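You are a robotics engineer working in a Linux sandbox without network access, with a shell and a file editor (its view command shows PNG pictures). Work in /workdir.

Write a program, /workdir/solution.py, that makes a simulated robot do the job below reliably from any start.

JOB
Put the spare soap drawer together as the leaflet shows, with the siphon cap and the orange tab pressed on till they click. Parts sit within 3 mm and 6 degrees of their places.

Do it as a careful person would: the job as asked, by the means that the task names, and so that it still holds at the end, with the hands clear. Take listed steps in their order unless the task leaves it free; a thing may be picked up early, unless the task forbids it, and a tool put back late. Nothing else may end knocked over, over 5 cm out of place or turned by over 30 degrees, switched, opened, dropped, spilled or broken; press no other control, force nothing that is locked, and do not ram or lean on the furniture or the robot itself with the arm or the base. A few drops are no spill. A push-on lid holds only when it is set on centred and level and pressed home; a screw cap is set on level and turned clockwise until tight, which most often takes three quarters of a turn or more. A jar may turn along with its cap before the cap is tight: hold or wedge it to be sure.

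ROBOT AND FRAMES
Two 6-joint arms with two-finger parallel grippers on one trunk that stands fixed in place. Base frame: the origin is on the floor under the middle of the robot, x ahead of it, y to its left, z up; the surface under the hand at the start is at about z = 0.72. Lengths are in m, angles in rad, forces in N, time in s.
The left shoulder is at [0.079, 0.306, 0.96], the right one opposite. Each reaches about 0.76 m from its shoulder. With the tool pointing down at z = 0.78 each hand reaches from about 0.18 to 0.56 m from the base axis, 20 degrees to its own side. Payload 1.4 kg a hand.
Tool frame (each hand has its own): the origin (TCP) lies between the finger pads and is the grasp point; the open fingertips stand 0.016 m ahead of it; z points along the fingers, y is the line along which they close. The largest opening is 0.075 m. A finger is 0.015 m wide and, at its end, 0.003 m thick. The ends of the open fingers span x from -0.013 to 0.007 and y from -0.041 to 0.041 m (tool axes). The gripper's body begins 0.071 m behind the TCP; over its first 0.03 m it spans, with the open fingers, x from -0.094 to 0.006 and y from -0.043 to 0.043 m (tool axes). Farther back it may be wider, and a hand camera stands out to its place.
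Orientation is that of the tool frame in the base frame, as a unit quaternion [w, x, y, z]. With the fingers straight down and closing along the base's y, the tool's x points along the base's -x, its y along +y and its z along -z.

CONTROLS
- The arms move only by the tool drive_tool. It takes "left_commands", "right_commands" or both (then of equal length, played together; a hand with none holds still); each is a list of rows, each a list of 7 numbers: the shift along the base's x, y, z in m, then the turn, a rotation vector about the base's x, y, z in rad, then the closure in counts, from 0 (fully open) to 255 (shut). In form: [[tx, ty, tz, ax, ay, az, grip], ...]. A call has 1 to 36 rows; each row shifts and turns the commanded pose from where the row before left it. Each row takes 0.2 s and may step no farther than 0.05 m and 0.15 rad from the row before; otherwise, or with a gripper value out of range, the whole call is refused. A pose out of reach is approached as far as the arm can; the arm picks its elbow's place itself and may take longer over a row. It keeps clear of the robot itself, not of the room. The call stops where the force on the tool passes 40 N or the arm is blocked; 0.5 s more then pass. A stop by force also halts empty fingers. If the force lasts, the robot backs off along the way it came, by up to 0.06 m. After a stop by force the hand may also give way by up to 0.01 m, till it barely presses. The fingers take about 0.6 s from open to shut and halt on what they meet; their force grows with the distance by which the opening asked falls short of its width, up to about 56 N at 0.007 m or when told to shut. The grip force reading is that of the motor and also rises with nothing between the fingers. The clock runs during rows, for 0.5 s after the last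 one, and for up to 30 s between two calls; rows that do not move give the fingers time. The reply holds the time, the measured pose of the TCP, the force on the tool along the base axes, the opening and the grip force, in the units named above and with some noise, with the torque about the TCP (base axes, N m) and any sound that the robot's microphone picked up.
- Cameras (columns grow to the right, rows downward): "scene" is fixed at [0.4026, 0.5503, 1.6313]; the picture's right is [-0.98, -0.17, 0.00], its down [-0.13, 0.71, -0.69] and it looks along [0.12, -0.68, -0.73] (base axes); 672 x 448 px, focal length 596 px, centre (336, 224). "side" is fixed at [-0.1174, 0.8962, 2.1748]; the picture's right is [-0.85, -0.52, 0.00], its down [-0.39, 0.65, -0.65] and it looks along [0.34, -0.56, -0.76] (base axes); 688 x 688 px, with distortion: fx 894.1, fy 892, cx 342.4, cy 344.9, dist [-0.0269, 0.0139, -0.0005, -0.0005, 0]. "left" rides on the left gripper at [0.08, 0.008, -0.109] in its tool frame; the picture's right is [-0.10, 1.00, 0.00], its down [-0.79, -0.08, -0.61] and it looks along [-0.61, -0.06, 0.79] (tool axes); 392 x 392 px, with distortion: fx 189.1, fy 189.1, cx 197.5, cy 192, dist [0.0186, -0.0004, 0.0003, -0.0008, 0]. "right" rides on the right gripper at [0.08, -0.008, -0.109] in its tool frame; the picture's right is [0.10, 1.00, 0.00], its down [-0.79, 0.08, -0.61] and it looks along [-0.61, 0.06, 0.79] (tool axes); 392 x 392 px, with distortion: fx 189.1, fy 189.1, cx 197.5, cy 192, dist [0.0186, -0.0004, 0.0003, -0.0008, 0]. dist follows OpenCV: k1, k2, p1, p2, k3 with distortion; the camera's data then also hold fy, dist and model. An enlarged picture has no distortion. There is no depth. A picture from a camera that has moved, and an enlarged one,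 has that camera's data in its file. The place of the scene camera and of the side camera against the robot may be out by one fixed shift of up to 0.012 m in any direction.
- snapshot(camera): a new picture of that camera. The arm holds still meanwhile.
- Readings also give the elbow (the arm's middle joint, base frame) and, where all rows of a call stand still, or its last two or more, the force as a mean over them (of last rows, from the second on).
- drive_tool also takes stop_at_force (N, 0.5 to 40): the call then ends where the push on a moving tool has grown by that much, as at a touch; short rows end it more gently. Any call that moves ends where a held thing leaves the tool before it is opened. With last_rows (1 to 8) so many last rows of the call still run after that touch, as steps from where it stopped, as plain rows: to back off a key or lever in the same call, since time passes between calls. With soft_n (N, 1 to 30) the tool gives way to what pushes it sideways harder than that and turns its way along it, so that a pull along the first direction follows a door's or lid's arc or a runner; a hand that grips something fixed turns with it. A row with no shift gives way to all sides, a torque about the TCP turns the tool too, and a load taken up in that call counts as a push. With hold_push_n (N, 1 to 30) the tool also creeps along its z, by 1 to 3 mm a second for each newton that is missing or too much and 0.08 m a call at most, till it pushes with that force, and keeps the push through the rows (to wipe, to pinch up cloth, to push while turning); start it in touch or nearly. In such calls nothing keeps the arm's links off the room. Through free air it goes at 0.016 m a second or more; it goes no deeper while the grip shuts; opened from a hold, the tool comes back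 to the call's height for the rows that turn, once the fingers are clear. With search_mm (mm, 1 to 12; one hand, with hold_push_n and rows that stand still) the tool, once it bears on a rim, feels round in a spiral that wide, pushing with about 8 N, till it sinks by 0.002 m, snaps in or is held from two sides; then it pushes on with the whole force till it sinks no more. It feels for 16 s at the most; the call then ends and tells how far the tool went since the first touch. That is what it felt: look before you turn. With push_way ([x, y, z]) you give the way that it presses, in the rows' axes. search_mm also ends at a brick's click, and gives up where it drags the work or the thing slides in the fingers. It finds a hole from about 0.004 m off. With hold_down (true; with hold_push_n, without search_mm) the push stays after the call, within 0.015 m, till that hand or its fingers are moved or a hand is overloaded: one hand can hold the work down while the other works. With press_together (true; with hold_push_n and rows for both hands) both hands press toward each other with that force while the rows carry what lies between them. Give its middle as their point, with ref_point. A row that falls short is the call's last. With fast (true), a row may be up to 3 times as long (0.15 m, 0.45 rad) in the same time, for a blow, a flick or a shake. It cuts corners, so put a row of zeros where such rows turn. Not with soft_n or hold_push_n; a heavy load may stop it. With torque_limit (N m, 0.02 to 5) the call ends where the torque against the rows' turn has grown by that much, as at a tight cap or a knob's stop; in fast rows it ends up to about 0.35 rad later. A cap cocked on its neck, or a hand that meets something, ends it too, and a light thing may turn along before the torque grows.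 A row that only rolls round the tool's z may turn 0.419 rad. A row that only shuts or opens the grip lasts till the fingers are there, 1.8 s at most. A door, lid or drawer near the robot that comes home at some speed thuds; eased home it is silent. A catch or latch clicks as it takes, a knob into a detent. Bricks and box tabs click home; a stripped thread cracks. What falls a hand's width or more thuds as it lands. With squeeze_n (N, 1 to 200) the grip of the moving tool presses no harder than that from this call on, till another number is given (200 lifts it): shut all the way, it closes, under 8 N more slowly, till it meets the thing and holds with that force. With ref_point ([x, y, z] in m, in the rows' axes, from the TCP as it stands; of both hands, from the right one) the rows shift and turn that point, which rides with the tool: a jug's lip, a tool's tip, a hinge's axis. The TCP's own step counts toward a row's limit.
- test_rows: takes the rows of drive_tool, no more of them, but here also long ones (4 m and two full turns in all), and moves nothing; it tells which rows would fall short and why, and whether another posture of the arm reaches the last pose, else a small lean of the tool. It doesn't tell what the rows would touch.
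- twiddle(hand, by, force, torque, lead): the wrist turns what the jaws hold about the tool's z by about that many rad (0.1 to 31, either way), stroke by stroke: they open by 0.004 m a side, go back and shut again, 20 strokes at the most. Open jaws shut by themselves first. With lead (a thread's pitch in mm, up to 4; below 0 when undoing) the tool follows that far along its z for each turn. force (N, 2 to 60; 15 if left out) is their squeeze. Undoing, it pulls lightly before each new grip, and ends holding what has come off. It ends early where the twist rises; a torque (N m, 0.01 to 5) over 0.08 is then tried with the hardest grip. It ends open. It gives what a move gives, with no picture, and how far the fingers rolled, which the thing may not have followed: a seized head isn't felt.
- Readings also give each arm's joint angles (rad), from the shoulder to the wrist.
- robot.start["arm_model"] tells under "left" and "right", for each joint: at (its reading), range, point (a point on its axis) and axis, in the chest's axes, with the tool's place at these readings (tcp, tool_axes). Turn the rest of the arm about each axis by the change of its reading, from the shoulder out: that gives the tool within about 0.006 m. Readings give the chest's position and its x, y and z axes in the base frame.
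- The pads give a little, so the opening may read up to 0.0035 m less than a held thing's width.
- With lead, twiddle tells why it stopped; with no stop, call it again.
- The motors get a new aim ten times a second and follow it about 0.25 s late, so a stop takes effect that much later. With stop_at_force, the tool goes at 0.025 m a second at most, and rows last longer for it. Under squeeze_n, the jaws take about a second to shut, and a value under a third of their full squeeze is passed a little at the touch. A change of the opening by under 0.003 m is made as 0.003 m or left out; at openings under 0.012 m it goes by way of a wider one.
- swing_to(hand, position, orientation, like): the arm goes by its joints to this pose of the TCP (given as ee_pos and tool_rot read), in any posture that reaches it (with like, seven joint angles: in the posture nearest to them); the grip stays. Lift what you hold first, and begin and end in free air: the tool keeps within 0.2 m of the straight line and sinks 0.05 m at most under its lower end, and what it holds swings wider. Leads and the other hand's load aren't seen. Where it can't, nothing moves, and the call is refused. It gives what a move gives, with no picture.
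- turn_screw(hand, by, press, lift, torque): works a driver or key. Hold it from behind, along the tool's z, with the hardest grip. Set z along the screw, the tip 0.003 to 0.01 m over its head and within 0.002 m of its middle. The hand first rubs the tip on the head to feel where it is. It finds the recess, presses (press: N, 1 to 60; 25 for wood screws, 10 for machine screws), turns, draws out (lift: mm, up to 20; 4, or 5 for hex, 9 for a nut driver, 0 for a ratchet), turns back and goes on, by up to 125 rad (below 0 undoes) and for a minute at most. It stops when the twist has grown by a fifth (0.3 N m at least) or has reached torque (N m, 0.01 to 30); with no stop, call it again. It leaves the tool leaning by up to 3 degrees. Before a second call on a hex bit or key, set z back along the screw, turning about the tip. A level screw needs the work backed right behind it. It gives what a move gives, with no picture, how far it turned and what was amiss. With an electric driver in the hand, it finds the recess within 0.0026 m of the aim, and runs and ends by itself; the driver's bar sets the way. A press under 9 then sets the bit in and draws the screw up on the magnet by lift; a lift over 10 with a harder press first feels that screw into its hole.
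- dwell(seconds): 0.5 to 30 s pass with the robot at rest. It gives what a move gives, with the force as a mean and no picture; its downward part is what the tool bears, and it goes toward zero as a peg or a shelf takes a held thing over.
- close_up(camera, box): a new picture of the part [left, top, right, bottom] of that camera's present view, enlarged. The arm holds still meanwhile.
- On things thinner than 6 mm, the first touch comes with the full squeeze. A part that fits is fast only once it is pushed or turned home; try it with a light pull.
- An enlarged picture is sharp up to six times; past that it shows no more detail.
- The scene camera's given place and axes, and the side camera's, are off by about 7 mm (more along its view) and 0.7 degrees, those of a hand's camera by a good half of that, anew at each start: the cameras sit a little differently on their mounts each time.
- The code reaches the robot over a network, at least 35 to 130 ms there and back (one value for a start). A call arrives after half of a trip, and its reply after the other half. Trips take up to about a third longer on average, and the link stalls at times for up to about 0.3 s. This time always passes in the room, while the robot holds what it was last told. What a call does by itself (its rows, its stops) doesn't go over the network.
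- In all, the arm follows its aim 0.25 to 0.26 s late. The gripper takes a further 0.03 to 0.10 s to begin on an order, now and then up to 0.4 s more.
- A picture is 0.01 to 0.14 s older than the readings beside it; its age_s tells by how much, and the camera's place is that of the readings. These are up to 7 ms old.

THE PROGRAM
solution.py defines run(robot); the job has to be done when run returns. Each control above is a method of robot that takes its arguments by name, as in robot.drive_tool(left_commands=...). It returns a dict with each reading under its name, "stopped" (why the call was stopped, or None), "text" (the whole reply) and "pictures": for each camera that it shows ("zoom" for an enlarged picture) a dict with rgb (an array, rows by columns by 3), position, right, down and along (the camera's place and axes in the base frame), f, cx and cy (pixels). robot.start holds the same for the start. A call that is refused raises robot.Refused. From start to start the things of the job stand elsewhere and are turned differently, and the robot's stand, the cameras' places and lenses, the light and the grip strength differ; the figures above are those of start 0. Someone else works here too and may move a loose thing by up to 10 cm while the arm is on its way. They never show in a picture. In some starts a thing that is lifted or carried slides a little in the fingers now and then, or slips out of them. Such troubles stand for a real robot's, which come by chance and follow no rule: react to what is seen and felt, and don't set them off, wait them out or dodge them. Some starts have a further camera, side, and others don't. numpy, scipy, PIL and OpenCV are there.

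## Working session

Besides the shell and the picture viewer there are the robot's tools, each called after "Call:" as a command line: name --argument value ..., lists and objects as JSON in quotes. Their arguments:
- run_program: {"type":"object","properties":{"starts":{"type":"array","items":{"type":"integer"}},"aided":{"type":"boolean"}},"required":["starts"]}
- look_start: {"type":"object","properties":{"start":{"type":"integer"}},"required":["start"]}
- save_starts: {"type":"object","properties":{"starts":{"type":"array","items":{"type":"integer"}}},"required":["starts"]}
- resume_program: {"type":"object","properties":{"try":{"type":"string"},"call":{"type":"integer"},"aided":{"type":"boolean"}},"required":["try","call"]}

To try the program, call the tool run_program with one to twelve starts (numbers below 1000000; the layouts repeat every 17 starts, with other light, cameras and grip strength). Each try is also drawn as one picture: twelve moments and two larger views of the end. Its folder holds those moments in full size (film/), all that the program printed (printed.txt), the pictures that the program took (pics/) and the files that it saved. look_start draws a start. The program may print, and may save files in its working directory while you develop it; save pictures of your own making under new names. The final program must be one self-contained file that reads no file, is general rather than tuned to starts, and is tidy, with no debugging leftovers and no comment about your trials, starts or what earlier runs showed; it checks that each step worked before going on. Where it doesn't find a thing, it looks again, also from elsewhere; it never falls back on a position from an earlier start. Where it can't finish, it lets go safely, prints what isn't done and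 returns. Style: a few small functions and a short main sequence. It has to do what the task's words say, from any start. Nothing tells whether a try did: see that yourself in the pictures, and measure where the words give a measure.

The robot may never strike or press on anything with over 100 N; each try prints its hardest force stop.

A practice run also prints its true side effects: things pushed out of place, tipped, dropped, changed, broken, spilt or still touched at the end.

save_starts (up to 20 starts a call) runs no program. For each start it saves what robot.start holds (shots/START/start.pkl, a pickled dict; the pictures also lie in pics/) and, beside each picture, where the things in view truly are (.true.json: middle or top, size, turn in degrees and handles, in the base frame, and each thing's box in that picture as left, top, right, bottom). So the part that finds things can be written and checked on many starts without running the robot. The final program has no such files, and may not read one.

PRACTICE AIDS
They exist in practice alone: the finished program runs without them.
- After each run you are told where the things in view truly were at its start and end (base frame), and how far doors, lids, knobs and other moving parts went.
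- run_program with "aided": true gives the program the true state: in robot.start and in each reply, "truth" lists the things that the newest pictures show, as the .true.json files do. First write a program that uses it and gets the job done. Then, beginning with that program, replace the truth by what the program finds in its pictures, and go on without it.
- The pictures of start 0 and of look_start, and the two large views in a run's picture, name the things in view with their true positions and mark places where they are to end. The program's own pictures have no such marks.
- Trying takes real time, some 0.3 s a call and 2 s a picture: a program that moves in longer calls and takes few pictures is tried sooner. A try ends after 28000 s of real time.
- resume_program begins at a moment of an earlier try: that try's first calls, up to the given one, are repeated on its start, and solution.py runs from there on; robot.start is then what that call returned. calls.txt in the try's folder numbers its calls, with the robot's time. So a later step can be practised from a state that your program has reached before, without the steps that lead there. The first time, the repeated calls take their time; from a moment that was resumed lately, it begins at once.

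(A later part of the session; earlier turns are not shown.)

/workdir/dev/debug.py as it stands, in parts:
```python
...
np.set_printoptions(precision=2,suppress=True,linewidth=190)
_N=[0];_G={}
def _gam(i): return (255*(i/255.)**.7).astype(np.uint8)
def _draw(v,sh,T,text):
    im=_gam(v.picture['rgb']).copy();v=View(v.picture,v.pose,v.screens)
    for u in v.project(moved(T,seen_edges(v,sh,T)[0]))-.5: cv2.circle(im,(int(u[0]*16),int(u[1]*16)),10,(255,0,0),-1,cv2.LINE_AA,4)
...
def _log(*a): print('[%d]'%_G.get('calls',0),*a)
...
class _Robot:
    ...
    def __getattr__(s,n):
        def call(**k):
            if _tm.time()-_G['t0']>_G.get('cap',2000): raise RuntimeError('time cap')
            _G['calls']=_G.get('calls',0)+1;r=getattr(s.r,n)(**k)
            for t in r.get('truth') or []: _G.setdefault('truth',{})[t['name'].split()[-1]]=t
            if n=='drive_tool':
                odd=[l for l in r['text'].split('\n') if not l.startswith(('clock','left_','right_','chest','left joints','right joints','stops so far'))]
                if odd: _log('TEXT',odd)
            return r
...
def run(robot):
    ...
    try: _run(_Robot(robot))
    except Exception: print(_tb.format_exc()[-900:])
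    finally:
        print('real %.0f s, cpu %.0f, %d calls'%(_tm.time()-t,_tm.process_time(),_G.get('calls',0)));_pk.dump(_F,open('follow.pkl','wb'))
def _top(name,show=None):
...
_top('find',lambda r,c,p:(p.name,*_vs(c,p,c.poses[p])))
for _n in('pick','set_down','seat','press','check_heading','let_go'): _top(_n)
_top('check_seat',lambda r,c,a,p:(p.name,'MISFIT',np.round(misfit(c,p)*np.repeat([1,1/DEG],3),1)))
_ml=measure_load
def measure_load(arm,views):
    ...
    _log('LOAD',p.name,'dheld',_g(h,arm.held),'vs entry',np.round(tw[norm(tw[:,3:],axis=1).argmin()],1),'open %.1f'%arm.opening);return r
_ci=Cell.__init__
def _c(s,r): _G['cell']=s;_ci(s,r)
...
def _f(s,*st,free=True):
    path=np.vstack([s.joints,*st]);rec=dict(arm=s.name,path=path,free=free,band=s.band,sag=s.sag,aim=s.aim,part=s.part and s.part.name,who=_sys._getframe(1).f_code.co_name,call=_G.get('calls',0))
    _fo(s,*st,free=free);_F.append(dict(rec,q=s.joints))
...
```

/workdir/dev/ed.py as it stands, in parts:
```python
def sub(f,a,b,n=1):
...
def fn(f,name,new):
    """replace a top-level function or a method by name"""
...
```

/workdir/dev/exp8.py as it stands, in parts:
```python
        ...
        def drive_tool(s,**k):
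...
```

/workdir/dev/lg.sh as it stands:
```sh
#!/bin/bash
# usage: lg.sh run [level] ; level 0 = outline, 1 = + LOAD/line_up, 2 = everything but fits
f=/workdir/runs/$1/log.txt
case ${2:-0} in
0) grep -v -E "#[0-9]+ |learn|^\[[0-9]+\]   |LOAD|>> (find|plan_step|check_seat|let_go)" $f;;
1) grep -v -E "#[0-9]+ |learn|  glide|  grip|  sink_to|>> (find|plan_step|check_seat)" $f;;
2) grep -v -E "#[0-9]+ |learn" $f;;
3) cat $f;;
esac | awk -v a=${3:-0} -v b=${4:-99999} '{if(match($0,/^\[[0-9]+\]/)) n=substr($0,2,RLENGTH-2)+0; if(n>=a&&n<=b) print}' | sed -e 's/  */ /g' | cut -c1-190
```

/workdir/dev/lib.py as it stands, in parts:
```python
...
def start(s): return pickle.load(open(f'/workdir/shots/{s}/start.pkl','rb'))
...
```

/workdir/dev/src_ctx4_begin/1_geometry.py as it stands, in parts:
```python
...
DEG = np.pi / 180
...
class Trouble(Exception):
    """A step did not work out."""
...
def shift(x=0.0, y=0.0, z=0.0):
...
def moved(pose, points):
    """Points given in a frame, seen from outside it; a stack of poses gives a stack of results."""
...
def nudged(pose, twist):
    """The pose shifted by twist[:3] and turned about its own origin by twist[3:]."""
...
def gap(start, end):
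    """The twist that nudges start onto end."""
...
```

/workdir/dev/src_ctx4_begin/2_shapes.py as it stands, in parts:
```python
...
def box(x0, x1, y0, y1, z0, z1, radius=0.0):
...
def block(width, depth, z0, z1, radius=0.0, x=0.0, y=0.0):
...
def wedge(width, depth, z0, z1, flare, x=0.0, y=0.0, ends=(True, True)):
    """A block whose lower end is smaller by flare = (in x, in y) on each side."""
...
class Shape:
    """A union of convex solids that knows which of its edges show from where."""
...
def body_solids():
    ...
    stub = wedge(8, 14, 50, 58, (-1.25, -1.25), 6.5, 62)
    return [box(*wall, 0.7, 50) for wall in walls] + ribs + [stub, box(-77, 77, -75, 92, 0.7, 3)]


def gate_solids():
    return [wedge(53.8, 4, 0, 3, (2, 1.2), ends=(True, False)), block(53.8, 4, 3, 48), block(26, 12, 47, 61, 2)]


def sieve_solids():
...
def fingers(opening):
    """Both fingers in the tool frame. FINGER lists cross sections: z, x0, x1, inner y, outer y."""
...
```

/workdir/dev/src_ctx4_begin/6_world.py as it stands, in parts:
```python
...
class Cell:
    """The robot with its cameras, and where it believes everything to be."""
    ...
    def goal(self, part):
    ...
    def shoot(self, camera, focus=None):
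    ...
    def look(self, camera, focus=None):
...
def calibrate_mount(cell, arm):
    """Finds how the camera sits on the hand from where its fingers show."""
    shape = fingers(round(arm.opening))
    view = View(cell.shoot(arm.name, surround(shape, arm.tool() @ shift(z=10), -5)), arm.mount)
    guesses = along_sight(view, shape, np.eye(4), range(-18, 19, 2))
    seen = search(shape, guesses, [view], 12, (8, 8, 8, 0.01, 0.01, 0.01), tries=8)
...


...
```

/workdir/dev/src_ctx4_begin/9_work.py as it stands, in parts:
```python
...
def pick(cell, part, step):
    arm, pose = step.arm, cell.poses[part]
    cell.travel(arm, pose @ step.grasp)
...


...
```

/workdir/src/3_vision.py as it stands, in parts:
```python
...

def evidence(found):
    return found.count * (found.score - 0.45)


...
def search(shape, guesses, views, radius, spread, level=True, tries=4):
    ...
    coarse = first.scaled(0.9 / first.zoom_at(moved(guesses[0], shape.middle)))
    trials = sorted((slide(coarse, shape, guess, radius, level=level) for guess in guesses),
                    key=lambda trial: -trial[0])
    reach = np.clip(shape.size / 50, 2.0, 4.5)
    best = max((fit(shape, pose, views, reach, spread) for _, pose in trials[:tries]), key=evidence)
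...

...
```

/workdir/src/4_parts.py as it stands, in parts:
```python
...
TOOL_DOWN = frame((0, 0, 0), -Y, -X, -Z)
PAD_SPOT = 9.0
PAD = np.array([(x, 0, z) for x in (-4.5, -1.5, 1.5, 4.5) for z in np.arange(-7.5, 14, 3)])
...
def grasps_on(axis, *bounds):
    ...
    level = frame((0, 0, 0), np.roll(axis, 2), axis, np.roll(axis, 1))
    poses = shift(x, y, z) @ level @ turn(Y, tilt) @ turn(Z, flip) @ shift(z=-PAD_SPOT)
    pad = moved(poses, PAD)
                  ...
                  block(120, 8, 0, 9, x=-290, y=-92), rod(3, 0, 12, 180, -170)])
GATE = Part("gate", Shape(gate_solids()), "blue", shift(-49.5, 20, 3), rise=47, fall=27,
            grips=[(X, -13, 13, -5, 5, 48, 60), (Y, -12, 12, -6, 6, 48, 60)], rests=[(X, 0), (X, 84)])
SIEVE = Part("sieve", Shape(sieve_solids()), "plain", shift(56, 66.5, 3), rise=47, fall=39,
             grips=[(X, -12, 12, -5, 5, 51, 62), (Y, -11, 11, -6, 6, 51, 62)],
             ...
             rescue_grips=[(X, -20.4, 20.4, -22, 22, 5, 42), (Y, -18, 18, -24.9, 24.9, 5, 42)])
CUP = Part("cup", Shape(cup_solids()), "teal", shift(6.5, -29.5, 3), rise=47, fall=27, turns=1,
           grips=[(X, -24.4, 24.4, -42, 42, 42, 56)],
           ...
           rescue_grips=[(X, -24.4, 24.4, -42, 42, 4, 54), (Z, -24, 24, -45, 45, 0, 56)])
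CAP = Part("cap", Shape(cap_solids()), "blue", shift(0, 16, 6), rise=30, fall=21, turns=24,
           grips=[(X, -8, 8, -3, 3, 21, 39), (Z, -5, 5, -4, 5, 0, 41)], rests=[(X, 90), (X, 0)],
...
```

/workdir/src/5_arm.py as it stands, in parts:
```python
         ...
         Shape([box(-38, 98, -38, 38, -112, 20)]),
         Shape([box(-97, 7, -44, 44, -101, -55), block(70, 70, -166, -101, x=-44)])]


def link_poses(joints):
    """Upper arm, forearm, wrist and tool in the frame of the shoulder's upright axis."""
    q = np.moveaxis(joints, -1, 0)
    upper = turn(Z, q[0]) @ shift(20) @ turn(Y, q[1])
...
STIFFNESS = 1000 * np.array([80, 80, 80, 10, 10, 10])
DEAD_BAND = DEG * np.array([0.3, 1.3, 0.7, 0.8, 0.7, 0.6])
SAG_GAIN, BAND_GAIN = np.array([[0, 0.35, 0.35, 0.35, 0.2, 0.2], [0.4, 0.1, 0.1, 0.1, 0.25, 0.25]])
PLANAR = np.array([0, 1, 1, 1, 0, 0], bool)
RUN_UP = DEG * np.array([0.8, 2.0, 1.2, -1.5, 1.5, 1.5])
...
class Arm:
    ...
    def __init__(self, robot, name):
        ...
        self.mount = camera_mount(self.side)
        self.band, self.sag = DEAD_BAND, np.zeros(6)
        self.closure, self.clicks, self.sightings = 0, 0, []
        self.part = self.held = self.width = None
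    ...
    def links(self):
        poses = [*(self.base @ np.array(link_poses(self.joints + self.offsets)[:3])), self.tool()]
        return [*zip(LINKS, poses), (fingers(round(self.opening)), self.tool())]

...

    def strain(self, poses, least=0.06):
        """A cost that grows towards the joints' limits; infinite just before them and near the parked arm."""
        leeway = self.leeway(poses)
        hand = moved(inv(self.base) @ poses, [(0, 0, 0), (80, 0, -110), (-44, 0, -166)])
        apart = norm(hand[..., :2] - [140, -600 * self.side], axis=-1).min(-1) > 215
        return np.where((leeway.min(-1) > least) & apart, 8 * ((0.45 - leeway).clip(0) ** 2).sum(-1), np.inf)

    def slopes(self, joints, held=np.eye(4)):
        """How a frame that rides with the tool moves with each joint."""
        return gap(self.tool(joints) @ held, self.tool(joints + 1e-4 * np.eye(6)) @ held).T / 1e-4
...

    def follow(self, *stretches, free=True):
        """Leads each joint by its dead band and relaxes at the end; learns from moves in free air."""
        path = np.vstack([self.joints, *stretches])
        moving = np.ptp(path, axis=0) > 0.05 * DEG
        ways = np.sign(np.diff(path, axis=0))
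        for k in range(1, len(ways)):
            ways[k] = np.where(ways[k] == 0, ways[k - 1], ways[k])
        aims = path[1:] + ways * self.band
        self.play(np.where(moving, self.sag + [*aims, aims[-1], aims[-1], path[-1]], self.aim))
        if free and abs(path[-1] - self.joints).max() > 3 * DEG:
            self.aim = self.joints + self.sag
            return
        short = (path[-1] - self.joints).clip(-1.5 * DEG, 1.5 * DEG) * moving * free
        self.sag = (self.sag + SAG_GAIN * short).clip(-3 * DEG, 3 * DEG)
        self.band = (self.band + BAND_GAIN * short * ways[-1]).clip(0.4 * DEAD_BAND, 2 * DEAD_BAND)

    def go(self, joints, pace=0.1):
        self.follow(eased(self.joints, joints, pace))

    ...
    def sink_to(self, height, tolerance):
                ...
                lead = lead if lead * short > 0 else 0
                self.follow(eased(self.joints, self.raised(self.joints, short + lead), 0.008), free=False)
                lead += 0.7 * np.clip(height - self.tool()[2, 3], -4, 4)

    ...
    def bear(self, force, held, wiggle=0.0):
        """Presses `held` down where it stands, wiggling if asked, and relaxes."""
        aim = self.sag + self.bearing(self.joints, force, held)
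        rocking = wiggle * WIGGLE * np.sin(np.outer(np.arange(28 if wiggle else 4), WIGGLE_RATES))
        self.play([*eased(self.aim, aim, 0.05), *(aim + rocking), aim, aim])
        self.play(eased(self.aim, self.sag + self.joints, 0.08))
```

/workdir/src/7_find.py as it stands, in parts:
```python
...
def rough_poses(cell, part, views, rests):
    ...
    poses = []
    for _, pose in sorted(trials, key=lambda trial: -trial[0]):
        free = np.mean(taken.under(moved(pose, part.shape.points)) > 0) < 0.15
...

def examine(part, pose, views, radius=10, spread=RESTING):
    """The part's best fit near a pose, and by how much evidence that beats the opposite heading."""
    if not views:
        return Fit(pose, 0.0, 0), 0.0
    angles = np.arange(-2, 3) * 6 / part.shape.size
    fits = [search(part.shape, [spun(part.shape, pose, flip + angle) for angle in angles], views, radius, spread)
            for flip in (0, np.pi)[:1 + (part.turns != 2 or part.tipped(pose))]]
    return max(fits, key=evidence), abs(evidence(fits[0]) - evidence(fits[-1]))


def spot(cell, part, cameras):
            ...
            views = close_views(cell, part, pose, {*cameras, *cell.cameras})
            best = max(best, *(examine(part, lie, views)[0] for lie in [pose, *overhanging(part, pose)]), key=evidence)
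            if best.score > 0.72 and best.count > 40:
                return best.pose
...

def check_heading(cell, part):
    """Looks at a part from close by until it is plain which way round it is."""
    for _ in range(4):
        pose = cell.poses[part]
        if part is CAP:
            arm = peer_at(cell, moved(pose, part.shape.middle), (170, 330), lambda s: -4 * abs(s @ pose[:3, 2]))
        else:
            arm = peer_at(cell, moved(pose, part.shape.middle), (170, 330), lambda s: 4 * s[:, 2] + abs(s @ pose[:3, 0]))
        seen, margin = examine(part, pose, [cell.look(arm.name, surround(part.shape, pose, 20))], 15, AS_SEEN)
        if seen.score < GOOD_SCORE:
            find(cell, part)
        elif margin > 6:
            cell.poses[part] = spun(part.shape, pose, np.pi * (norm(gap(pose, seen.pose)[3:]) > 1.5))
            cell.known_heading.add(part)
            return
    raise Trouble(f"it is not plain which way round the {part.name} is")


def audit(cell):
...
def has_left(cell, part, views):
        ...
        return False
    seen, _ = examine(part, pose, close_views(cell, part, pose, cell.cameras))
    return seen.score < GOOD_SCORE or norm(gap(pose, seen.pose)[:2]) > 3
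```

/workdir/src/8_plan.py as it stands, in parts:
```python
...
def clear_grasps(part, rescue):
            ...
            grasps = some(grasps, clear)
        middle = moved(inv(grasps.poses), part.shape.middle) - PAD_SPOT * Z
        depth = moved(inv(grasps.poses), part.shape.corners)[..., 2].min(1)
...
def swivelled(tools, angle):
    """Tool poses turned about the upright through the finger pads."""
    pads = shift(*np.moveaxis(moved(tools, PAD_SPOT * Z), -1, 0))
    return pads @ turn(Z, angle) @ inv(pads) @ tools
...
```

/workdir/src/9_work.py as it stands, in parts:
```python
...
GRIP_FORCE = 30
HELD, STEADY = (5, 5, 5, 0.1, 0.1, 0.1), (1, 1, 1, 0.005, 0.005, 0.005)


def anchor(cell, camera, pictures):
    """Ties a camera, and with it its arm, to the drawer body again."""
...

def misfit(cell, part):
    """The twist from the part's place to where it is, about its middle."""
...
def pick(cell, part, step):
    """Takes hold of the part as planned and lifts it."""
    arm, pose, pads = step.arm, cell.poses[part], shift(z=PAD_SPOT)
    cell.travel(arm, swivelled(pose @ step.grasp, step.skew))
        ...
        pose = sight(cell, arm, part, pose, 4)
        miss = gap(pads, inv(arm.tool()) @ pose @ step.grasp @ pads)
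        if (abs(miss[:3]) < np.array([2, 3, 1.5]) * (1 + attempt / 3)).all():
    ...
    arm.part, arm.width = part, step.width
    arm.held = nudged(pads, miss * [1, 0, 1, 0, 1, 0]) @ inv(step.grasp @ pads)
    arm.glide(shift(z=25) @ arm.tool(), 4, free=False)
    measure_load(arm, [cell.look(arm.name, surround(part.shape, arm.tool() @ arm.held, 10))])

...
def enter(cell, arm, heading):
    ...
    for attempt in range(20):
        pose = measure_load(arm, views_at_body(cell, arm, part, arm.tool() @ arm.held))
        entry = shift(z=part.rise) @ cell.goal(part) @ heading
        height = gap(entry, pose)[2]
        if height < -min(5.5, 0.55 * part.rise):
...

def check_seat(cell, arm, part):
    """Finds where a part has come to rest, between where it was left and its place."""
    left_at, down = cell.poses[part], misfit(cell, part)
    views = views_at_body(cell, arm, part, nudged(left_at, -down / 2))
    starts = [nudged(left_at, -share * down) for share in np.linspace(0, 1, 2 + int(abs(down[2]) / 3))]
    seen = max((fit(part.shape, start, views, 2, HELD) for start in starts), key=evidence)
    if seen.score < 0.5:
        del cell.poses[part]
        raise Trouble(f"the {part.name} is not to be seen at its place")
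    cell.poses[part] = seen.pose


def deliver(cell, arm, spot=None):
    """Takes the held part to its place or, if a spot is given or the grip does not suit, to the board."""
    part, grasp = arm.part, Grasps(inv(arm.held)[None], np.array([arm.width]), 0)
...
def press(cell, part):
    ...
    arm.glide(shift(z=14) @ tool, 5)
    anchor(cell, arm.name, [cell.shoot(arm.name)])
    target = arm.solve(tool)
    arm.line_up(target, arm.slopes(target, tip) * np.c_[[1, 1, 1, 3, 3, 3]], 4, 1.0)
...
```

```bash
cd /workdir && python3 - <<'E'
exec(open('dev/ed.py').read())
fn('2','gate_solids','''
def gate_solids():
    return [wedge(53.6, 4, 0, 3, (1.2, 1.2), ends=(True, False)), block(53.6, 4, 3, 47), block(26, 12, 47, 61, 2)]
''')
sub('4','shift(-49.5, 20, 3), rise=47','shift(-49.5, 20, 3.8), rise=46')
sub('4','shift(56, 66.5, 3), rise=47','shift(56, 66.5, 3.8), rise=46')
sub('4','shift(6.5, -29.5, 3), rise=47','shift(6.5, -29.5, 3.8), rise=46')
sub('4','shift(0, 16, 6), rise=30, fall=21','shift(0, 16, 8.7), rise=27, fall=18')
sub('2','box(-77, 77, -75, 92, 0.7, 3)','box(-77, 77, -75, 92, 0.7, 3.8)')
# ---- arm
sub('5','''DEAD_BAND = DEG * np.array([0.3, 1.3, 0.7, 0.8, 0.7, 0.6])
SAG_GAIN, BAND_GAIN = np.array([[0, 0.35, 0.35, 0.35, 0.2, 0.2], [0.4, 0.1, 0.1, 0.1, 0.25, 0.25]])
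''','''LEADS = DEG * np.array([[0.45, 0.7, 0.7, 0.45, 0.65, 0.55], [-0.45, -0.8, -0.6, -0.75, -0.65, -0.6]])
STRETCHED_LEADS = DEG * np.outer([0.35, -1.7], SHOULDER)
SAME_WAY_GAIN, OTHER_WAY_GAIN = np.array([[0.45, 0.33, 0.33, 0.33, 0.2, 0.2], [0.1, 0.12, 0.12, 0.12, 0.05, 0.05]])
''')
sub('5','self.band, self.sag = DEAD_BAND, np.zeros(6)\n        self.closure, self.clicks, self.sightings = 0, 0, []','self.leads, self.closure, self.clicks, self.sightings = LEADS, 0, 0, []')
fn('5','strain','''
    def strain(self, poses, least=0.06):
        """A cost that grows towards the joints' limits; infinite just before them and near the robot itself."""
        leeway = self.leeway(poses)
        hand = moved(self.shoulder @ inv(self.base) @ poses, HAND_SPINE)[..., :2]
        apart = (norm(hand[..., None, :] - [(0, 0), (200, -300 * self.side)], axis=-1) > [230, 215]).all((-1, -2))
        able = (leeway.min(-1) > least) & apart & (hand[..., 0].min(-1) > 150)
        return np.where(able, 8 * ((0.45 - leeway).clip(0) ** 2).sum(-1), np.inf)
''')
sub('5','''

def link_poses''','''HAND_SPINE = [(0, 0, 0), (80, 0, -110), (-44, 0, -166), (-44, 0, -240)]


def link_poses''')
sub('5','''x=-44)])]HAND''','''x=-44)])]
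HAND''') if 'x=-44)])]HAND' in open('src/5_arm.py').read() else None
fn('5','play','''
    def friction(self, joints):
        """How far the middle of each joint's dead band lies off the joint, and that band's half width."""
        forth, back = self.leads + STRETCHED_LEADS * (norm(link_poses(joints)[2][:2, 3]) / 500) ** 2
        return (forth + back) / 2, (forth - back).clip(0.3 * DEG) / 2

    def rest_aim(self):
        return self.joints + self.friction(self.joints)[0]

    def drive(self, rows, **options):
        reply = self.robot.drive_tool(**{self.name + "_commands": [[*row, self.closure] for row in rows]}, **options)
        self.read(reply)
        self.clicks += "click" in reply["text"] or "snap" in reply["text"]
        return reply

    def play(self, aims, **options):
        """Leads the motors' aim through these joint angles."""
        poses, rows = forward(np.vstack([self.aim, aims])), []
        for step in gap(poses[:-1], poses[1:]):
            count = int(max(norm(step[:3]) / 49, norm(step[3:]) / 0.149)) + 1
            rows += [(step * np.repeat([0.001, 1], 3) / count).tolist()] * count
        for first in range(0, len(rows), 36):
            reply = self.drive(rows[first:first + 36], **options)
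            if self.part and self.opening < self.width / 2 - 1:
                self.aim, self.part = self.joints, None
                raise Trouble("the part slipped out of the fingers")
            if reply["stopped"]:
                self.aim = self.joints
                raise Trouble(f"the {self.name} arm was stopped: {reply['stopped']}")
            if "would meet" in reply["text"]:
                self.drive([[0.015, 0.015 * self.side, 0.03, 0, 0, 0]])
                self.aim = self.rest_aim()
                raise Trouble(f"the {self.name} arm came too near the robot itself")
        self.aim = self.rest_aim() if "out of reach" in reply["text"] else aims[-1]
''')
fn('5','follow','''
    def follow(self, *stretches, free=True):
        """Leads each joint by its dead band and relaxes at the end; learns from moves in free air."""
        path = np.vstack([self.joints, *stretches])
        moving = np.ptp(path, axis=0) > 0.05 * DEG
        ways = np.sign(np.diff(path, axis=0))
        for k in range(1, len(ways)):
            ways[k] = np.where(ways[k] == 0, ways[k - 1], ways[k])
        sag, band = self.friction(path[-1])
        aims = path[1:] + ways * band
        self.play(np.where(moving, sag + [*aims, aims[-1], aims[-1], path[-1]], self.aim))
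        short = (path[-1] - self.joints) * moving * free
        if abs(short).max() > 4 * DEG:
            self.aim = self.rest_aim()
        else:
            gains = np.where([ways[-1] > 0, ways[-1] < 0], SAME_WAY_GAIN, OTHER_WAY_GAIN)
            self.leads = (self.leads + gains * short.clip(-1.5 * DEG, 1.5 * DEG)).clip(-3 * DEG, 3 * DEG)
''')
sub('5','short + lead), 0.008), free=False)','short + lead), 0.008), free=short > 0)')
sub('5','lead += 0.7 * np.clip(height - self.tool()[2, 3], -4, 4)','lead += 0.6 * np.clip(height - self.tool()[2, 3], -4, 4)')
fn('5','bearing','''
    def bearing(self, force, held):
        """The aim at which the arm presses `held` down with this force where it stands."""
        sag, band = self.friction(self.joints)
        leads = -force * self.slopes(self.joints, held)[2] / STIFFNESS
        return self.joints + sag + leads + band * np.tanh(leads / band)
''')
sub('5','aim = self.sag + self.bearing(self.joints, force, held)','aim = self.bearing(force, held)')
sub('5','eased(self.aim, self.sag + self.joints, 0.08)','eased(self.aim, self.rest_aim(), 0.08)')
sub('5','''        return [*zip(LINKS, poses), (fingers(round(self.opening)), self.tool())]''','''        return [*zip(LINKS, [*poses, self.camera()]), (fingers(round(self.opening)), self.tool())]''')
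sub('5','''Shape([box(-97, 7, -44, 44, -101, -55), block(70, 70, -166, -101, x=-44)])]''','''Shape([box(-97, 7, -44, 44, -101, -55), block(70, 70, -166, -101, x=-44), box(0, 70, -11, 11, -126, -112)]),
         Shape([block(24, 24, -24, -2)])]''')
# ---- find
fn('7','examine','''
def examine(part, pose, views, radius=10, spread=RESTING):
    """The part's best fit near a pose, either way round."""
    if not views:
        return Fit(pose, 0.0, 0)
    angles = np.arange(-2, 3) * 6 / part.shape.size
    flips = (0, np.pi)[:1 + (part.turns != 2 or part.tipped(pose))]
    return max((search(part.shape, [spun(part.shape, pose, flip + angle) for angle in angles], views, radius, spread)
                for flip in flips), key=evidence)
''')
sub('7','examine(part, lie, views)[0]','examine(part, lie, views)')
sub('7','seen, _ = examine(part, pose, close_views','seen = examine(part, pose, close_views')
fn('7','check_heading','''
def check_heading(cell, part):
    """Looks at a part from close by, at the cap end on, until it is plain which way round it is."""
    for _ in range(4):
        pose = cell.poses[part]
        arm = peer_at(cell, moved(pose, part.shape.middle), (170, 330), lambda sights: -4 * abs(sights @ pose[:3, 2]))
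        view = cell.look(arm.name, surround(part.shape, pose, 20))
        seen = examine(part, pose, [view], 15, AS_SEEN)
        margin = crispness(view, part.shape, seen.pose) - crispness(view, part.shape, spun(part.shape, seen.pose, np.pi))
        if seen.score < GOOD_SCORE:
            find(cell, part)
        elif abs(margin) > 1:
            flipped = (norm(gap(pose, seen.pose)[3:]) > 1.5) != (margin < 0)
            cell.poses[part] = spun(part.shape, pose, np.pi * flipped)
            cell.known_heading.add(part)
            return
    raise Trouble(f"it is not plain which way round the {part.name} is")
''')
sub('7','if best.score > 0.72 and','if best.score > 0.7 and')
# ---- work
s=open('src/9_work.py').read();i=s.index('def anchor');j=s.index('def misfit')
s=s[:i]+'''def anchored(view, spread):
    """The view with its camera where the drawer body in its picture says it is."""
    seen = fit(BODY, np.eye(4), [view], 1.5, spread)
    if seen.score < 0.75:
        guesses = along_sight(view, BODY, np.eye(4), (-6, 0, 6), (-2, 0, 2))
        seen = max(seen, search(BODY, guesses, [view], 12, spread, level=False, tries=3), key=evidence)
    return View(view.picture, inv(seen.pose) @ view.pose, view.screens) if evidence(seen) > 30 else view


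def fixed_views(cell, shape, pose):
    """Close-ups of the drawer body and a shape at it from the fixed cameras, tied to the body anew."""
    views = []
    for camera in cell.cameras:
        if cell.sees(camera, shape, pose) > 0.15:
            views.append(anchored(cell.look(camera, np.vstack([surround(shape, pose, 20), BODY.corners])), STEADY))
            cell.cameras[camera] = views[-1].pose
    return views


def measure_load(cell, arm):
    """Finds how the part sits in the fingers, also after it slid or swung in them; gives the view of it."""
    shape, tool = arm.part.shape, arm.tool()
    pads, pose = tool @ PADS, tool @ arm.held
    view = cell.look(arm.name, surround(shape, pose, 20))
    sightings = [Sighting(view, shape, pose, [1])]
    seen = adjust(sightings, pads, np.zeros((1, 6)), SLIDING, 1.5)
    if seen.score < 0.8:
        coarse = view.scaled(0.9 / view.zoom_at(pads[:3, 3]))
        trials = [slide(coarse, shape, twisted(pads, [0, 0, 0, 0, swing * DEG, 0]) @ pose, 15, level=False)
                  for swing in range(-42, 43, 3)]
        starts = [gap(np.eye(4), inv(pads) @ trial @ inv(pose) @ pads) for _, trial in ranked(trials)[:6]]
        seen = max(seen, *(adjust(sightings, pads, start[None], SLIDING, 2.5) for start in starts), key=evidence)
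    if seen.score < 0.45:
        raise Trouble(f"the {arm.part.name} is not to be seen in the hand")
    arm.held = inv(tool) @ twisted(pads, seen.pose[0]) @ pose
    return view


def locate(cell, arm, shape, held, close_up):
    """Finds from all cameras at once where the hand is over the drawer body, and how the shape sits in it."""
    tool, pads, pose = arm.tool(), arm.tool() @ PADS, arm.tool() @ held
    whole, fixed = cell.look(arm.name), fixed_views(cell, shape, pose)
    scenery = [(BODY, np.eye(4))] + [(part.shape, cell.poses[part]) for part in cell.done if part is CUP]
    sightings = ([Sighting(view, *thing, [-1, 0]) for view in (whole, close_up) for thing in scenery]
                 + [Sighting(close_up, shape, pose, [0, 1])] + [Sighting(view, shape, pose, [1, 1]) for view in fixed])
    motions = [np.eye(4), anchored(whole, AS_SEEN).pose @ inv(whole.pose)]
    if fixed:
        motions.append(search(shape, [pose], fixed, 10, STEADY, level=False).pose @ inv(pose))
    starts = [np.array([gap(np.eye(4), inv(pads) @ motion @ pads), np.zeros(6)]) for motion in motions]
    seen = max((adjust(sightings, pads, start, (KINEMATICS, STEADY), 1.2) for start in starts), key=evidence)
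    if seen.score < 0.5:
        raise Trouble(f"the {arm.name} hand is not to be made out over the drawer body")
    arm.learn(twisted(pads, seen.pose[0]) @ tool)
    return inv(tool) @ twisted(pads, seen.pose[1]) @ pose


'''+s[j:]
open('src/9_work.py','w').write(s)
sub('9','''HELD, STEADY = (5, 5, 5, 0.1, 0.1, 0.1), (1, 1, 1, 0.005, 0.005, 0.005)''','''SLIDING, SEATED = (3, 0.5, 3, 0.02, 0.15, 0.02), (2, 2, 5, 0.05, 0.05, 0.05)
STEADY, KINEMATICS = (1, 1, 1, 0.01, 0.01, 0.01), (0.7, 0.7, 0.7, 0.002, 0.002, 0.002)''')
sub('4','PAD_SPOT = 9.0','PADS = shift(z=9.0)')
sub('4','shift(z=-PAD_SPOT)','inv(PADS)')
sub('8','moved(inv(grasps.poses), part.shape.middle) - PAD_SPOT * Z','moved(inv(grasps.poses @ PADS), part.shape.middle)')
sub('8','moved(tools, PAD_SPOT * Z)','(tools @ PADS)[..., :3, 3]')
sub('9','arm, pose, pads = step.arm, cell.poses[part], shift(z=PAD_SPOT)','arm, pose = step.arm, cell.poses[part]')
sub('9','gap(pads, inv(arm.tool()) @ pose @ step.grasp @ pads)','gap(PADS, inv(arm.tool()) @ pose @ step.grasp @ PADS)')
sub('9','nudged(pads, miss * [1, 0, 1, 0, 1, 0]) @ inv(step.grasp @ pads)','nudged(PADS, miss * [1, 0, 1, 0, 1, 0]) @ inv(step.grasp @ PADS)')
sub('9','measure_load(arm, [cell.look(arm.name, surround(part.shape, arm.tool() @ arm.held, 10))])','measure_load(cell, arm)',0)
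sub('9','''        pose = measure_load(arm, views_at_body(cell, arm, part, arm.tool() @ arm.held))
''','''        close_up = measure_load(cell, arm)
        arm.held = locate(cell, arm, part.shape, arm.held, close_up)
''')
sub('9','height = gap(entry, pose)[2]','height = gap(entry, arm.tool() @ arm.held)[2]')
fn('9','check_seat','''
def check_seat(cell, arm, part):
    """Finds where a part has come to rest, between where it was left and its place."""
    left_at, down = cell.poses[part], misfit(cell, part)[:3]
    starts = [shift(*-share * down) @ left_at for share in np.linspace(0, 1, 2 + int(abs(down[2]) / 3))]
    whole = anchored(cell.look(arm.name), AS_SEEN)
    close_up = cell.look(arm.name, np.vstack([surround(part.shape, start, 15) for start in starts]))
    views = [View(close_up.picture, whole.pose, close_up.screens), *fixed_views(cell, part.shape, starts[-1])]
    seen = max((fit(part.shape, start, views, 2, SEATED) for start in starts), key=evidence)
    if seen.score < 0.5:
        del cell.poses[part]
        raise Trouble(f"the {part.name} is not to be seen at its place")
    cell.poses[part] = seen.pose
''')
sub('9','''    anchor(cell, arm.name, [cell.shoot(arm.name)])
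''','''    shape = fingers(round(arm.opening))
    tool = tool @ inv(locate(cell, arm, shape, np.eye(4), cell.look(arm.name, surround(shape, tool, 20))))
''')
sub('3','''def evidence(found):''','''def ranked(trials):
    return sorted(trials, key=lambda trial: -trial[0])


def evidence(found):''')
sub('3','''    trials = sorted((slide(coarse, shape, guess, radius, level=level) for guess in guesses),
                    key=lambda trial: -trial[0])
''','''    trials = ranked(slide(coarse, shape, guess, radius, level=level) for guess in guesses)
''')
sub('7','sorted(trials, key=lambda trial: -trial[0])','ranked(trials)')
# ---- debug
s=open('dev/debug.py').read();i=s.index('_ml=measure_load');j=s.index('_ci=Cell.__init__')
s=s[:i]+'''def _save(items,who,score):
    _N[0]+=1;ims=[]
    for v,things in items:
        im=None
        for sh,T in things: im=_draw(v,sh,T,'%d %s %.2f'%(_N[0],who,score),im)
        ims.append(im)
    h=max(i.shape[0] for i in ims);cv2.imwrite('f%03d.jpg'%_N[0],np.hstack([np.pad(i,((0,h-i.shape[0]),(0,0),(0,0))) for i in ims])[...,::-1],[1,90]);return _N[0]
_ad=adjust
def adjust(sightings,centre,tw,*a):
    r=_ad(sightings,centre,tw,*a)
    if not _G.get('in'): _G.setdefault('adj',[]).append((r,sightings,centre))
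    return r
def _best(who):
    A=_G.pop('adj');r,S,C=max(A,key=lambda a:evidence(a[0]));V={}
    for s in S: V.setdefault(id(s.view),(s.view,[]))[1].append((s.shape,twisted(C,s.signs@r.pose)@s.pose))
    return 'f%d'%_save(V.values(),who,r.score),'/'.join('%.2f'%a[0].score for a in A[:3]),'%.2f'%r.score,np.round(r.pose*np.repeat([1,1/DEG],3),1).ravel()
_ml=measure_load
def measure_load(cell,arm):
    _G['adj']=[]
    try: return _ml(cell,arm)
    finally: _log('HELD',*_best('held'),'open %.1f'%arm.opening)
_lo=locate
def locate(cell,arm,shape,held,cu):
    _G['adj']=[];_dump('loc',cell,arm=arm.name,held=held)
    try: r=_lo(cell,arm,shape,held,cu)
    finally: _log('LOC',*_best('loc'))
    p=arm.part
    if p:
        tw=gap(shift(z=p.rise)@cell.goal(p)@p.symmetries,arm.tool()@r)*np.repeat([1,1/DEG],3);_log('LOAD',p.name,'vs entry',np.round(tw[norm(tw[:,3:],axis=1).argmin()],1))
    return r
def _state(cell):
    nm=lambda p:p and p.name
    return dict(cameras=dict(cell.cameras),origin=cell.origin,poses={p.name:T for p,T in cell.poses.items()},sets={k:[p.name for p in getattr(cell,k)] for k in('done','clicked','known_heading')},
        arms=[dict({k:v for k,v in vars(a).items() if k!='robot'},part=nm(a.part),sightings=list(a.sightings)) for a in cell.arms])
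_S=[]
def _dump(kind,cell,**k): _S.append(dict(k,kind=kind,call=_G.get('calls',0),state=_state(cell)))
_adv=advance
def advance(cell,part):
    _dump('adv',cell,part=part.name);_log('ADV',part.name,'t=%d'%(_tm.time()-_G['t0']));return _adv(cell,part)
_ins=install
def install(cell,part):
    if part.name in _G.get('only',part.name) and part not in cell.done: _ins(cell,part)
'''+s[j:]
s=s.replace("def _draw(v,sh,T,text):\n    im=_gam(v.picture['rgb']).copy();","def _draw(v,sh,T,text,im=None):\n    im=_gam(v.picture['rgb']).copy() if im is None else im;")
s=s.replace("band=s.band,sag=s.sag","band=s.friction(path[-1])[1],sag=s.friction(path[-1])[0]")
s=s.replace("_pk.dump(_F,open('follow.pkl','wb'))","_pk.dump(_F,open('follow.pkl','wb'));_pk.dump(_S,open('states.pkl','wb'));print({k:(len(v),round(sum(v))) for k,v in _T.items()})")
s=s.replace("r=getattr(s.r,n)(**k)\n","t=_tm.time();r=getattr(s.r,n)(**k);_T.setdefault(n[:5]+k.get('camera','')[:2],[]).append(_tm.time()-t)\n").replace("_N=[0];_G={}","_N=[0];_G={};_T={}")
s=s.replace("if odd: _log('TEXT',odd)","if odd: _log('TEXT',str(odd).replace('hand out of reach, approached as far as the arm can','OOR'))")
s=s.replace("print(_tb.format_exc()[-900:])","print('time cap' if 'time cap' in _tb.format_exc() else _tb.format_exc()[-900:])")
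open('dev/debug.py','w').write(s)
E
sed -i 's/|LOAD|>> (find/|LOAD|HELD|LOC|>> (find/' dev/lg.sh; sed -n 1,20p src/5_arm.py; echo "_G['only']='cup grid tab panel'" > dev/only.py; ./build.sh dev/debug.py dev/quiet.py dev/only.py && python3 -c "import solution" && python3 dev/planall.py 12 6
```

```text
# ---------------------------------------------------------------- arms

LOW = np.array([-2.5, -1.5, 0.42, -1.535, -1.535, -2.059])
HIGH = np.array([2.5, 2.0, 3.0, 1.535, 1.535, 2.059])
UPPER_ARM, FOREARM, ELBOW_KINK = 264.0, np.hypot(245, 60), np.arctan2(60, 245)
WRIST_TO_TOOL = shift(-44, 0, -166.3) @ np.diag([-1.0, 1, -1, 1])

LINKS = [Shape([block(76, 84, -50, 305)]), Shape([box(-40, 285, -44, 44, 10, 100)]),
         Shape([box(-38, 98, -38, 38, -112, 20)]),
         Shape([box(-97, 7, -44, 44, -101, -55), block(70, 70, -166, -101, x=-44), box(0, 70, -11, 11, -126, -112)]),
         Shape([block(24, 24, -24, -2)])]
HAND_SPINE = [(0, 0, 0), (80, 0, -110), (-44, 0, -166), (-44, 0, -240)]


def link_poses(joints):
    """Upper arm, forearm, wrist and tool in the frame of the shoulder's upright axis."""
    q = np.moveaxis(joints, -1, 0)
    upper = turn(Z, q[0]) @ shift(20) @ turn(Y, q[1])
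    fore = upper @ shift(z=UPPER_ARM) @ turn(Y, q[2] - np.pi / 2)
    wrist = fore @ shift(245, 0, 60) @ turn(Y, q[3] - np.pi / 2)
12 | gate:l35 c1.5 f0 1s | sieve:l50 c2.7 f0 1s | cup:r11>l21 c2.1 f12 1s | cap:r20 c4.4 f18 6s | grid:r26 c1.6 f0 1s | tab:l0>l36 c2.5 f0 1s | panel:l5 c2.4 f0 0s
6 | gate:r32 c1.8 f0 1s | sieve:r32 c2.5 f0 1s | cup:r12 c2.0 f9 0s | cap:r23 c4.2 f18 6s | grid:r8 c1.5 f0 0s | tab:r42 c2.8 f0 0s | panel:l8 c4.5 f0 0s
[13315, 6616, 7938, 13718, 2536, 23480, 1358]
```

Call:
run_program --starts '[12,6,2]' --aided true

```text
start 12: the program ran to its end; ended at 921 s after 446 calls; force stops 0; side effects: none; picture: runs/020_start12/film.png
truly, at the start (base frame, m): liquid gate middle [0.366, 0.251, 0.759], turned 3.0 degrees; powder sieve middle [0.327, 0.352, 0.76], turned -144.0 degrees; softener cup middle [0.542, -0.142, 0.757], turned 76.0 degrees; softener grid middle [0.524, -0.31, 0.74], turned -162.0 degrees; drawer front panel middle [0.51, 0.352, 0.763], turned 106.0 degrees; siphon cap middle [0.359, -0.04, 0.737], turned 93.0 degrees; release tab middle [0.31, 0.057, 0.734], turned 91.0 degrees; soap drawer board middle [0.487, 0.037, 0.732], turned -87.0 degrees; soap drawer body middle [0.547, 0.04, 0.758], turned -87.0 degrees
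truly, at the end (base frame, m): liquid gate middle [0.366, 0.251, 0.759], turned 3.0 degrees; powder sieve middle [0.328, 0.352, 0.76], turned -144.0 degrees; softener cup middle [0.518, 0.032, 0.761], turned -87.0 degrees; softener grid middle [0.517, 0.031, 0.795], turned -87.0 degrees; drawer front panel middle [0.455, 0.035, 0.765], turned -87.0 degrees; siphon cap middle [0.36, -0.037, 0.737], turned 75.0 degrees; release tab middle [0.61, 0.037, 0.786], turned -87.0 degrees

start 6: the program ran to its end; ended at 792 s after 388 calls; force stops 0; side effects: none; picture: runs/020_start6/film.png
truly, at the start (base frame, m): liquid gate middle [0.387, 0.181, 0.759], turned -7.0 degrees; powder sieve middle [0.539, 0.091, 0.76], turned -51.0 degrees; softener cup middle [0.43, -0.404, 0.757], turned -36.0 degrees; softener grid middle [0.262, -0.397, 0.74], turned -174.0 degrees; drawer front panel middle [0.566, 0.231, 0.763], turned 102.0 degrees; siphon cap middle [0.374, -0.14, 0.737], turned -40.0 degrees; release tab middle [0.287, -0.07, 0.734], turned 66.0 degrees; soap drawer board middle [0.468, -0.052, 0.732], turned -97.0 degrees; soap drawer body middle [0.528, -0.059, 0.758], turned -97.0 degrees
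truly, at the end (base frame, m): liquid gate middle [0.387, 0.181, 0.759], turned -7.0 degrees; powder sieve middle [0.539, 0.091, 0.76], turned -51.0 degrees; softener cup middle [0.499, -0.063, 0.761], turned -97.0 degrees; softener grid middle [0.499, -0.063, 0.795], turned -98.0 degrees; drawer front panel middle [0.437, -0.048, 0.765], turned -97.0 degrees; siphon cap middle [0.377, -0.141, 0.737], turned -36.0 degrees; release tab middle [0.589, -0.074, 0.786], turned -98.0 degrees; soap drawer board middle [0.468, -0.051, 0.732], turned -97.0 degrees

start 2: the program ran to its end; ended at 650 s after 322 calls; force stops 0; side effects: soap panel is still touched; picture: runs/020_start2/film.png
truly, at the start (base frame, m): liquid gate middle [0.456, 0.194, 0.759], turned -11.0 degrees; powder sieve middle [0.657, 0.25, 0.76], turned 99.0 degrees; softener cup middle [0.528, -0.263, 0.757], turned -5.0 degrees; softener grid middle [0.38, -0.42, 0.74], turned -88.0 degrees; drawer front panel middle [0.616, 0.077, 0.763], turned -176.0 degrees; siphon cap middle [0.467, -0.193, 0.737], turned 63.0 degrees; release tab middle [0.335, -0.158, 0.736], turned 93.0 degrees; soap drawer board middle [0.521, -0.043, 0.732], turned -101.0 degrees; soap drawer body middle [0.58, -0.055, 0.758], turned -101.0 degrees
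truly, at the end (base frame, m): liquid gate middle [0.456, 0.194, 0.759], turned -11.0 degrees; powder sieve middle [0.657, 0.25, 0.76], turned 99.0 degrees; softener cup middle [0.55, -0.056, 0.761], turned -101.0 degrees; softener grid middle [0.551, -0.056, 0.795], turned -101.0 degrees; drawer front panel middle [0.205, -0.31, 0.96], turned -180.0 degrees; siphon cap middle [0.47, -0.194, 0.737], turned -19.0 degrees; release tab middle [0.64, -0.074, 0.786], turned 79.0 degrees
```

```bash
cd /workdir; dev/lg.sh 020_start12 0 60;echo; dev/lg.sh 020_start6 0 60; echo; dev/lg.sh 020_start2 0 60
```

```text
[60] << find panel [-314.48 -20.6 34.92] err [-0.97 0.02 0.92] -0.5
[64] << find sieve [-323.46 -202.57 31.85] err [-0.38 0.8 0.85] 180.3
[64] >> check_heading cup
[66] << plan_step right tilt 12 w 48.8 cost 6.2 [ -30.43 -163.86 0. ] q [ 0.31 1.15 0.85 1. -0.11 -0.51]
[66] >> pick cup
[81] >> set_down right
[94] ADV cup t=327
[96] << plan_step left tilt 18 w 48.8 cost 2.1 None q [-0.61 0.59 1.84 0.48 -0.29 -0.9 ]
[96] >> pick cup
[113] >> seat left
[158] << check_seat cup MISFIT [ 0.5 -0.2 0.1 -0.1 0.3 -0. ]
[158] ADV grid t=536
[160] << plan_step right tilt 30 w 12.0 cost 1.7 None q [ 0.08 0.93 1.4 0.72 -0.51 -1.27]
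[160] >> pick grid
[174] >> seat right
[197] << check_seat grid MISFIT [ 0.3 -0.6 0.4 -0. -0.5 -0.1]
[197] ADV tab t=667
[199] << plan_step right tilt 8 w 28.0 cost 7.4 [ 163. -127.12 0. ] q [ 0.9 0.91 1.42 0.74 -0.1 -0.85]
[199] >> pick tab
[213] >> set_down right
[227] ADV tab t=768
[229] << plan_step left tilt 36 w 28.0 cost 2.5 None q [-0.83 0.98 1.4 0.1 -0.19 -0.23]
[229] >> pick tab
[247] >> seat left
[292] << check_seat tab MISFIT [-0.1 0.3 1.8 -0.2 0.6 -0.1]
[292] ADV tab t=951
[294] >> press tab
[317] TEXT ['heard: snap']
[323] << check_seat tab MISFIT [ 0.3 0.2 0.4 -0.1 0.4 0.2]
[323] ADV panel t=1036
[325] >> check_heading panel
[328] << plan_step left tilt 6 w 14.0 cost 2.4 None q [0.18 0.86 1.3 0.96 0.07 1.65]
[328] >> pick panel
[342] >> seat left
[445] << check_seat panel MISFIT [ 0.1 -1. 1.2 0.1 0. 0.1]
real 1676 s, cpu 134, 446 calls
{'drive': (234, 1378), 'snapssc': (23, 24), 'closesc': (36, 31), 'snapssi': (23, 20), 'closesi': (32, 34), 'closele': (43, 22), 'closeri': (27, 15), 'snapsle': (24, 16), 'snapsri': (4, 2)}

[62] << find panel [-292.65 0.66 34.11] err [-0.18 -1.72 0.11] 0.4
[66] << find sieve [-149.95 -7.99 31.36] err [ 0.28 -0.63 0.36] -0.1
[66] >> check_heading cup
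[68] << plan_step right tilt 12 w 48.8 cost 2.0 None q [-0.27 0.65 1.76 0.68 0.21 1.19]
[68] >> pick cup
[81] >> seat right
[130] << check_seat cup MISFIT [ 0.4 0.1 0.1 -0. 0.1 -0. ]
[130] ADV grid t=419
[132] << plan_step right tilt 12 w 12.0 cost 1.5 None q [-0.48 0.28 2.54 0.22 -0.18 -1. ]
[132] >> pick grid
[145] >> seat right
[177] << check_seat grid MISFIT [ 0.1 0. 0.6 -0.1 -0.2 -0.3]
[177] ADV tab t=576
[179] << plan_step right tilt 11 w 28.0 cost 2.8 None q [0.8 0.5 2.21 0.4 0.2 1.92]
[179] >> pick tab
[193] >> seat right
[229] << check_seat tab MISFIT [-0.3 0.2 2. -0.3 0.4 -0.7]
[229] ADV tab t=765
[231] >> press tab
[250] TEXT ['heard: snap']
[256] << check_seat tab MISFIT [ 0.1 0. 0.5 -0.3 0.8 -0.1]
[256] ADV panel t=845
[258] >> check_heading panel
[261] << plan_step left tilt 9 w 14.0 cost 7.9 [ -57.88 -194.94 0. ] q [-0.01 1.14 0.82 1.19 -0.13 1.77]
[261] >> pick panel
[278] >> set_down left
[292] ADV panel t=982
[294] << plan_step right tilt 6 w 14.0 cost 2.3 None q [0.88 0.82 1.38 0.85 0.05 0.3 ]
[294] >> pick panel
[308] >> seat right
[387] << check_seat panel MISFIT [ 0.1 -0.7 0.4 -0. 0.2 -0. ]
real 1469 s, cpu 131, 388 calls
{'drive': (183, 1169), 'snapssc': (20, 22), 'closesc': (36, 26), 'snapssi': (20, 18), 'closesi': (36, 42), 'closele': (14, 7), 'closeri': (51, 29), 'snapsri': (28, 23)}

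[61] << find panel [-136.64 9.6 34.65] err [-0.19 -0.55 0.65] 0.3
[65] << find sieve [-314.63 15.94 31.88] err [-0.54 -1.45 0.88] 179.7
[65] >> check_heading cup
[67] << plan_step right tilt 30 w 48.8 cost 2.2 None q [-0.03 0.93 1.26 0.93 0.52 1.49]
[67] >> pick cup
[83] >> seat right
[154] << check_seat cup MISFIT [-0.2 0.3 0.1 -0. 0. 0. ]
[154] ADV grid t=543
[156] << plan_step right tilt 24 w 12.0 cost 1.6 None q [-0.39 0.46 2.28 0.02 0.17 0.4 ]
[156] >> pick grid
[167] << find cap [158.57 -81.37 7.6 ] err [ 1.14 0.08 -0.4 ] -87.3
Trying again: something was moved meanwhile.
[167] ADV grid t=574
[169] << plan_step right tilt 24 w 12.0 cost 1.6 None q [-0.39 0.46 2.28 0.02 0.17 0.4 ]
[169] >> pick grid
[182] >> seat right
[209] << check_seat grid MISFIT [ 0.3 0.3 0.4 -0. -0.1 -0.1]
[209] ADV tab t=698
[211] << plan_step right tilt 45 w 28.0 cost 2.9 None q [ 0.62 0.45 2.73 -0.74 -0.38 -0.42]
[211] >> pick tab
[225] >> seat right
[250] << check_seat tab MISFIT [ 0.2 0. 1.7 -0.1 0.4 0. ]
[250] ADV tab t=814
[252] >> press tab
[269] TEXT ['heard: snap']
[275] << check_seat tab MISFIT [ 0.1 -0. 0.6 -0. 0.6 -0.1]
[275] ADV panel t=896
[277] >> check_heading panel
[280] << plan_step right tilt 63 w 14.0 cost 3.1 None q [ 0.73 1.24 0.95 -0.04 -0.57 -0.34]
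[280] >> pick panel
[310] >> seat right
Trying again: the panel is not to be seen in the hand.
[314] ADV panel t=1054
[314] >> seat right
Trying again: the panel is not to be seen in the hand.
[317] ADV panel t=1065
[317] >> seat right
Trying again: the panel is not to be seen in the hand.
[319] ADV panel t=1075
[319] >> seat right
Stopped: the panel is not to be seen in the hand. Not done: gate, sieve, cap, panel
real 1096 s, cpu 102, 322 calls
{'drive': (153, 844), 'snapssc': (20, 24), 'closesc': (29, 23), 'snapssi': (20, 19), 'closesi': (26, 36), 'closele': (7, 5), 'closeri': (49, 31), 'snapsri': (18, 12)}
```

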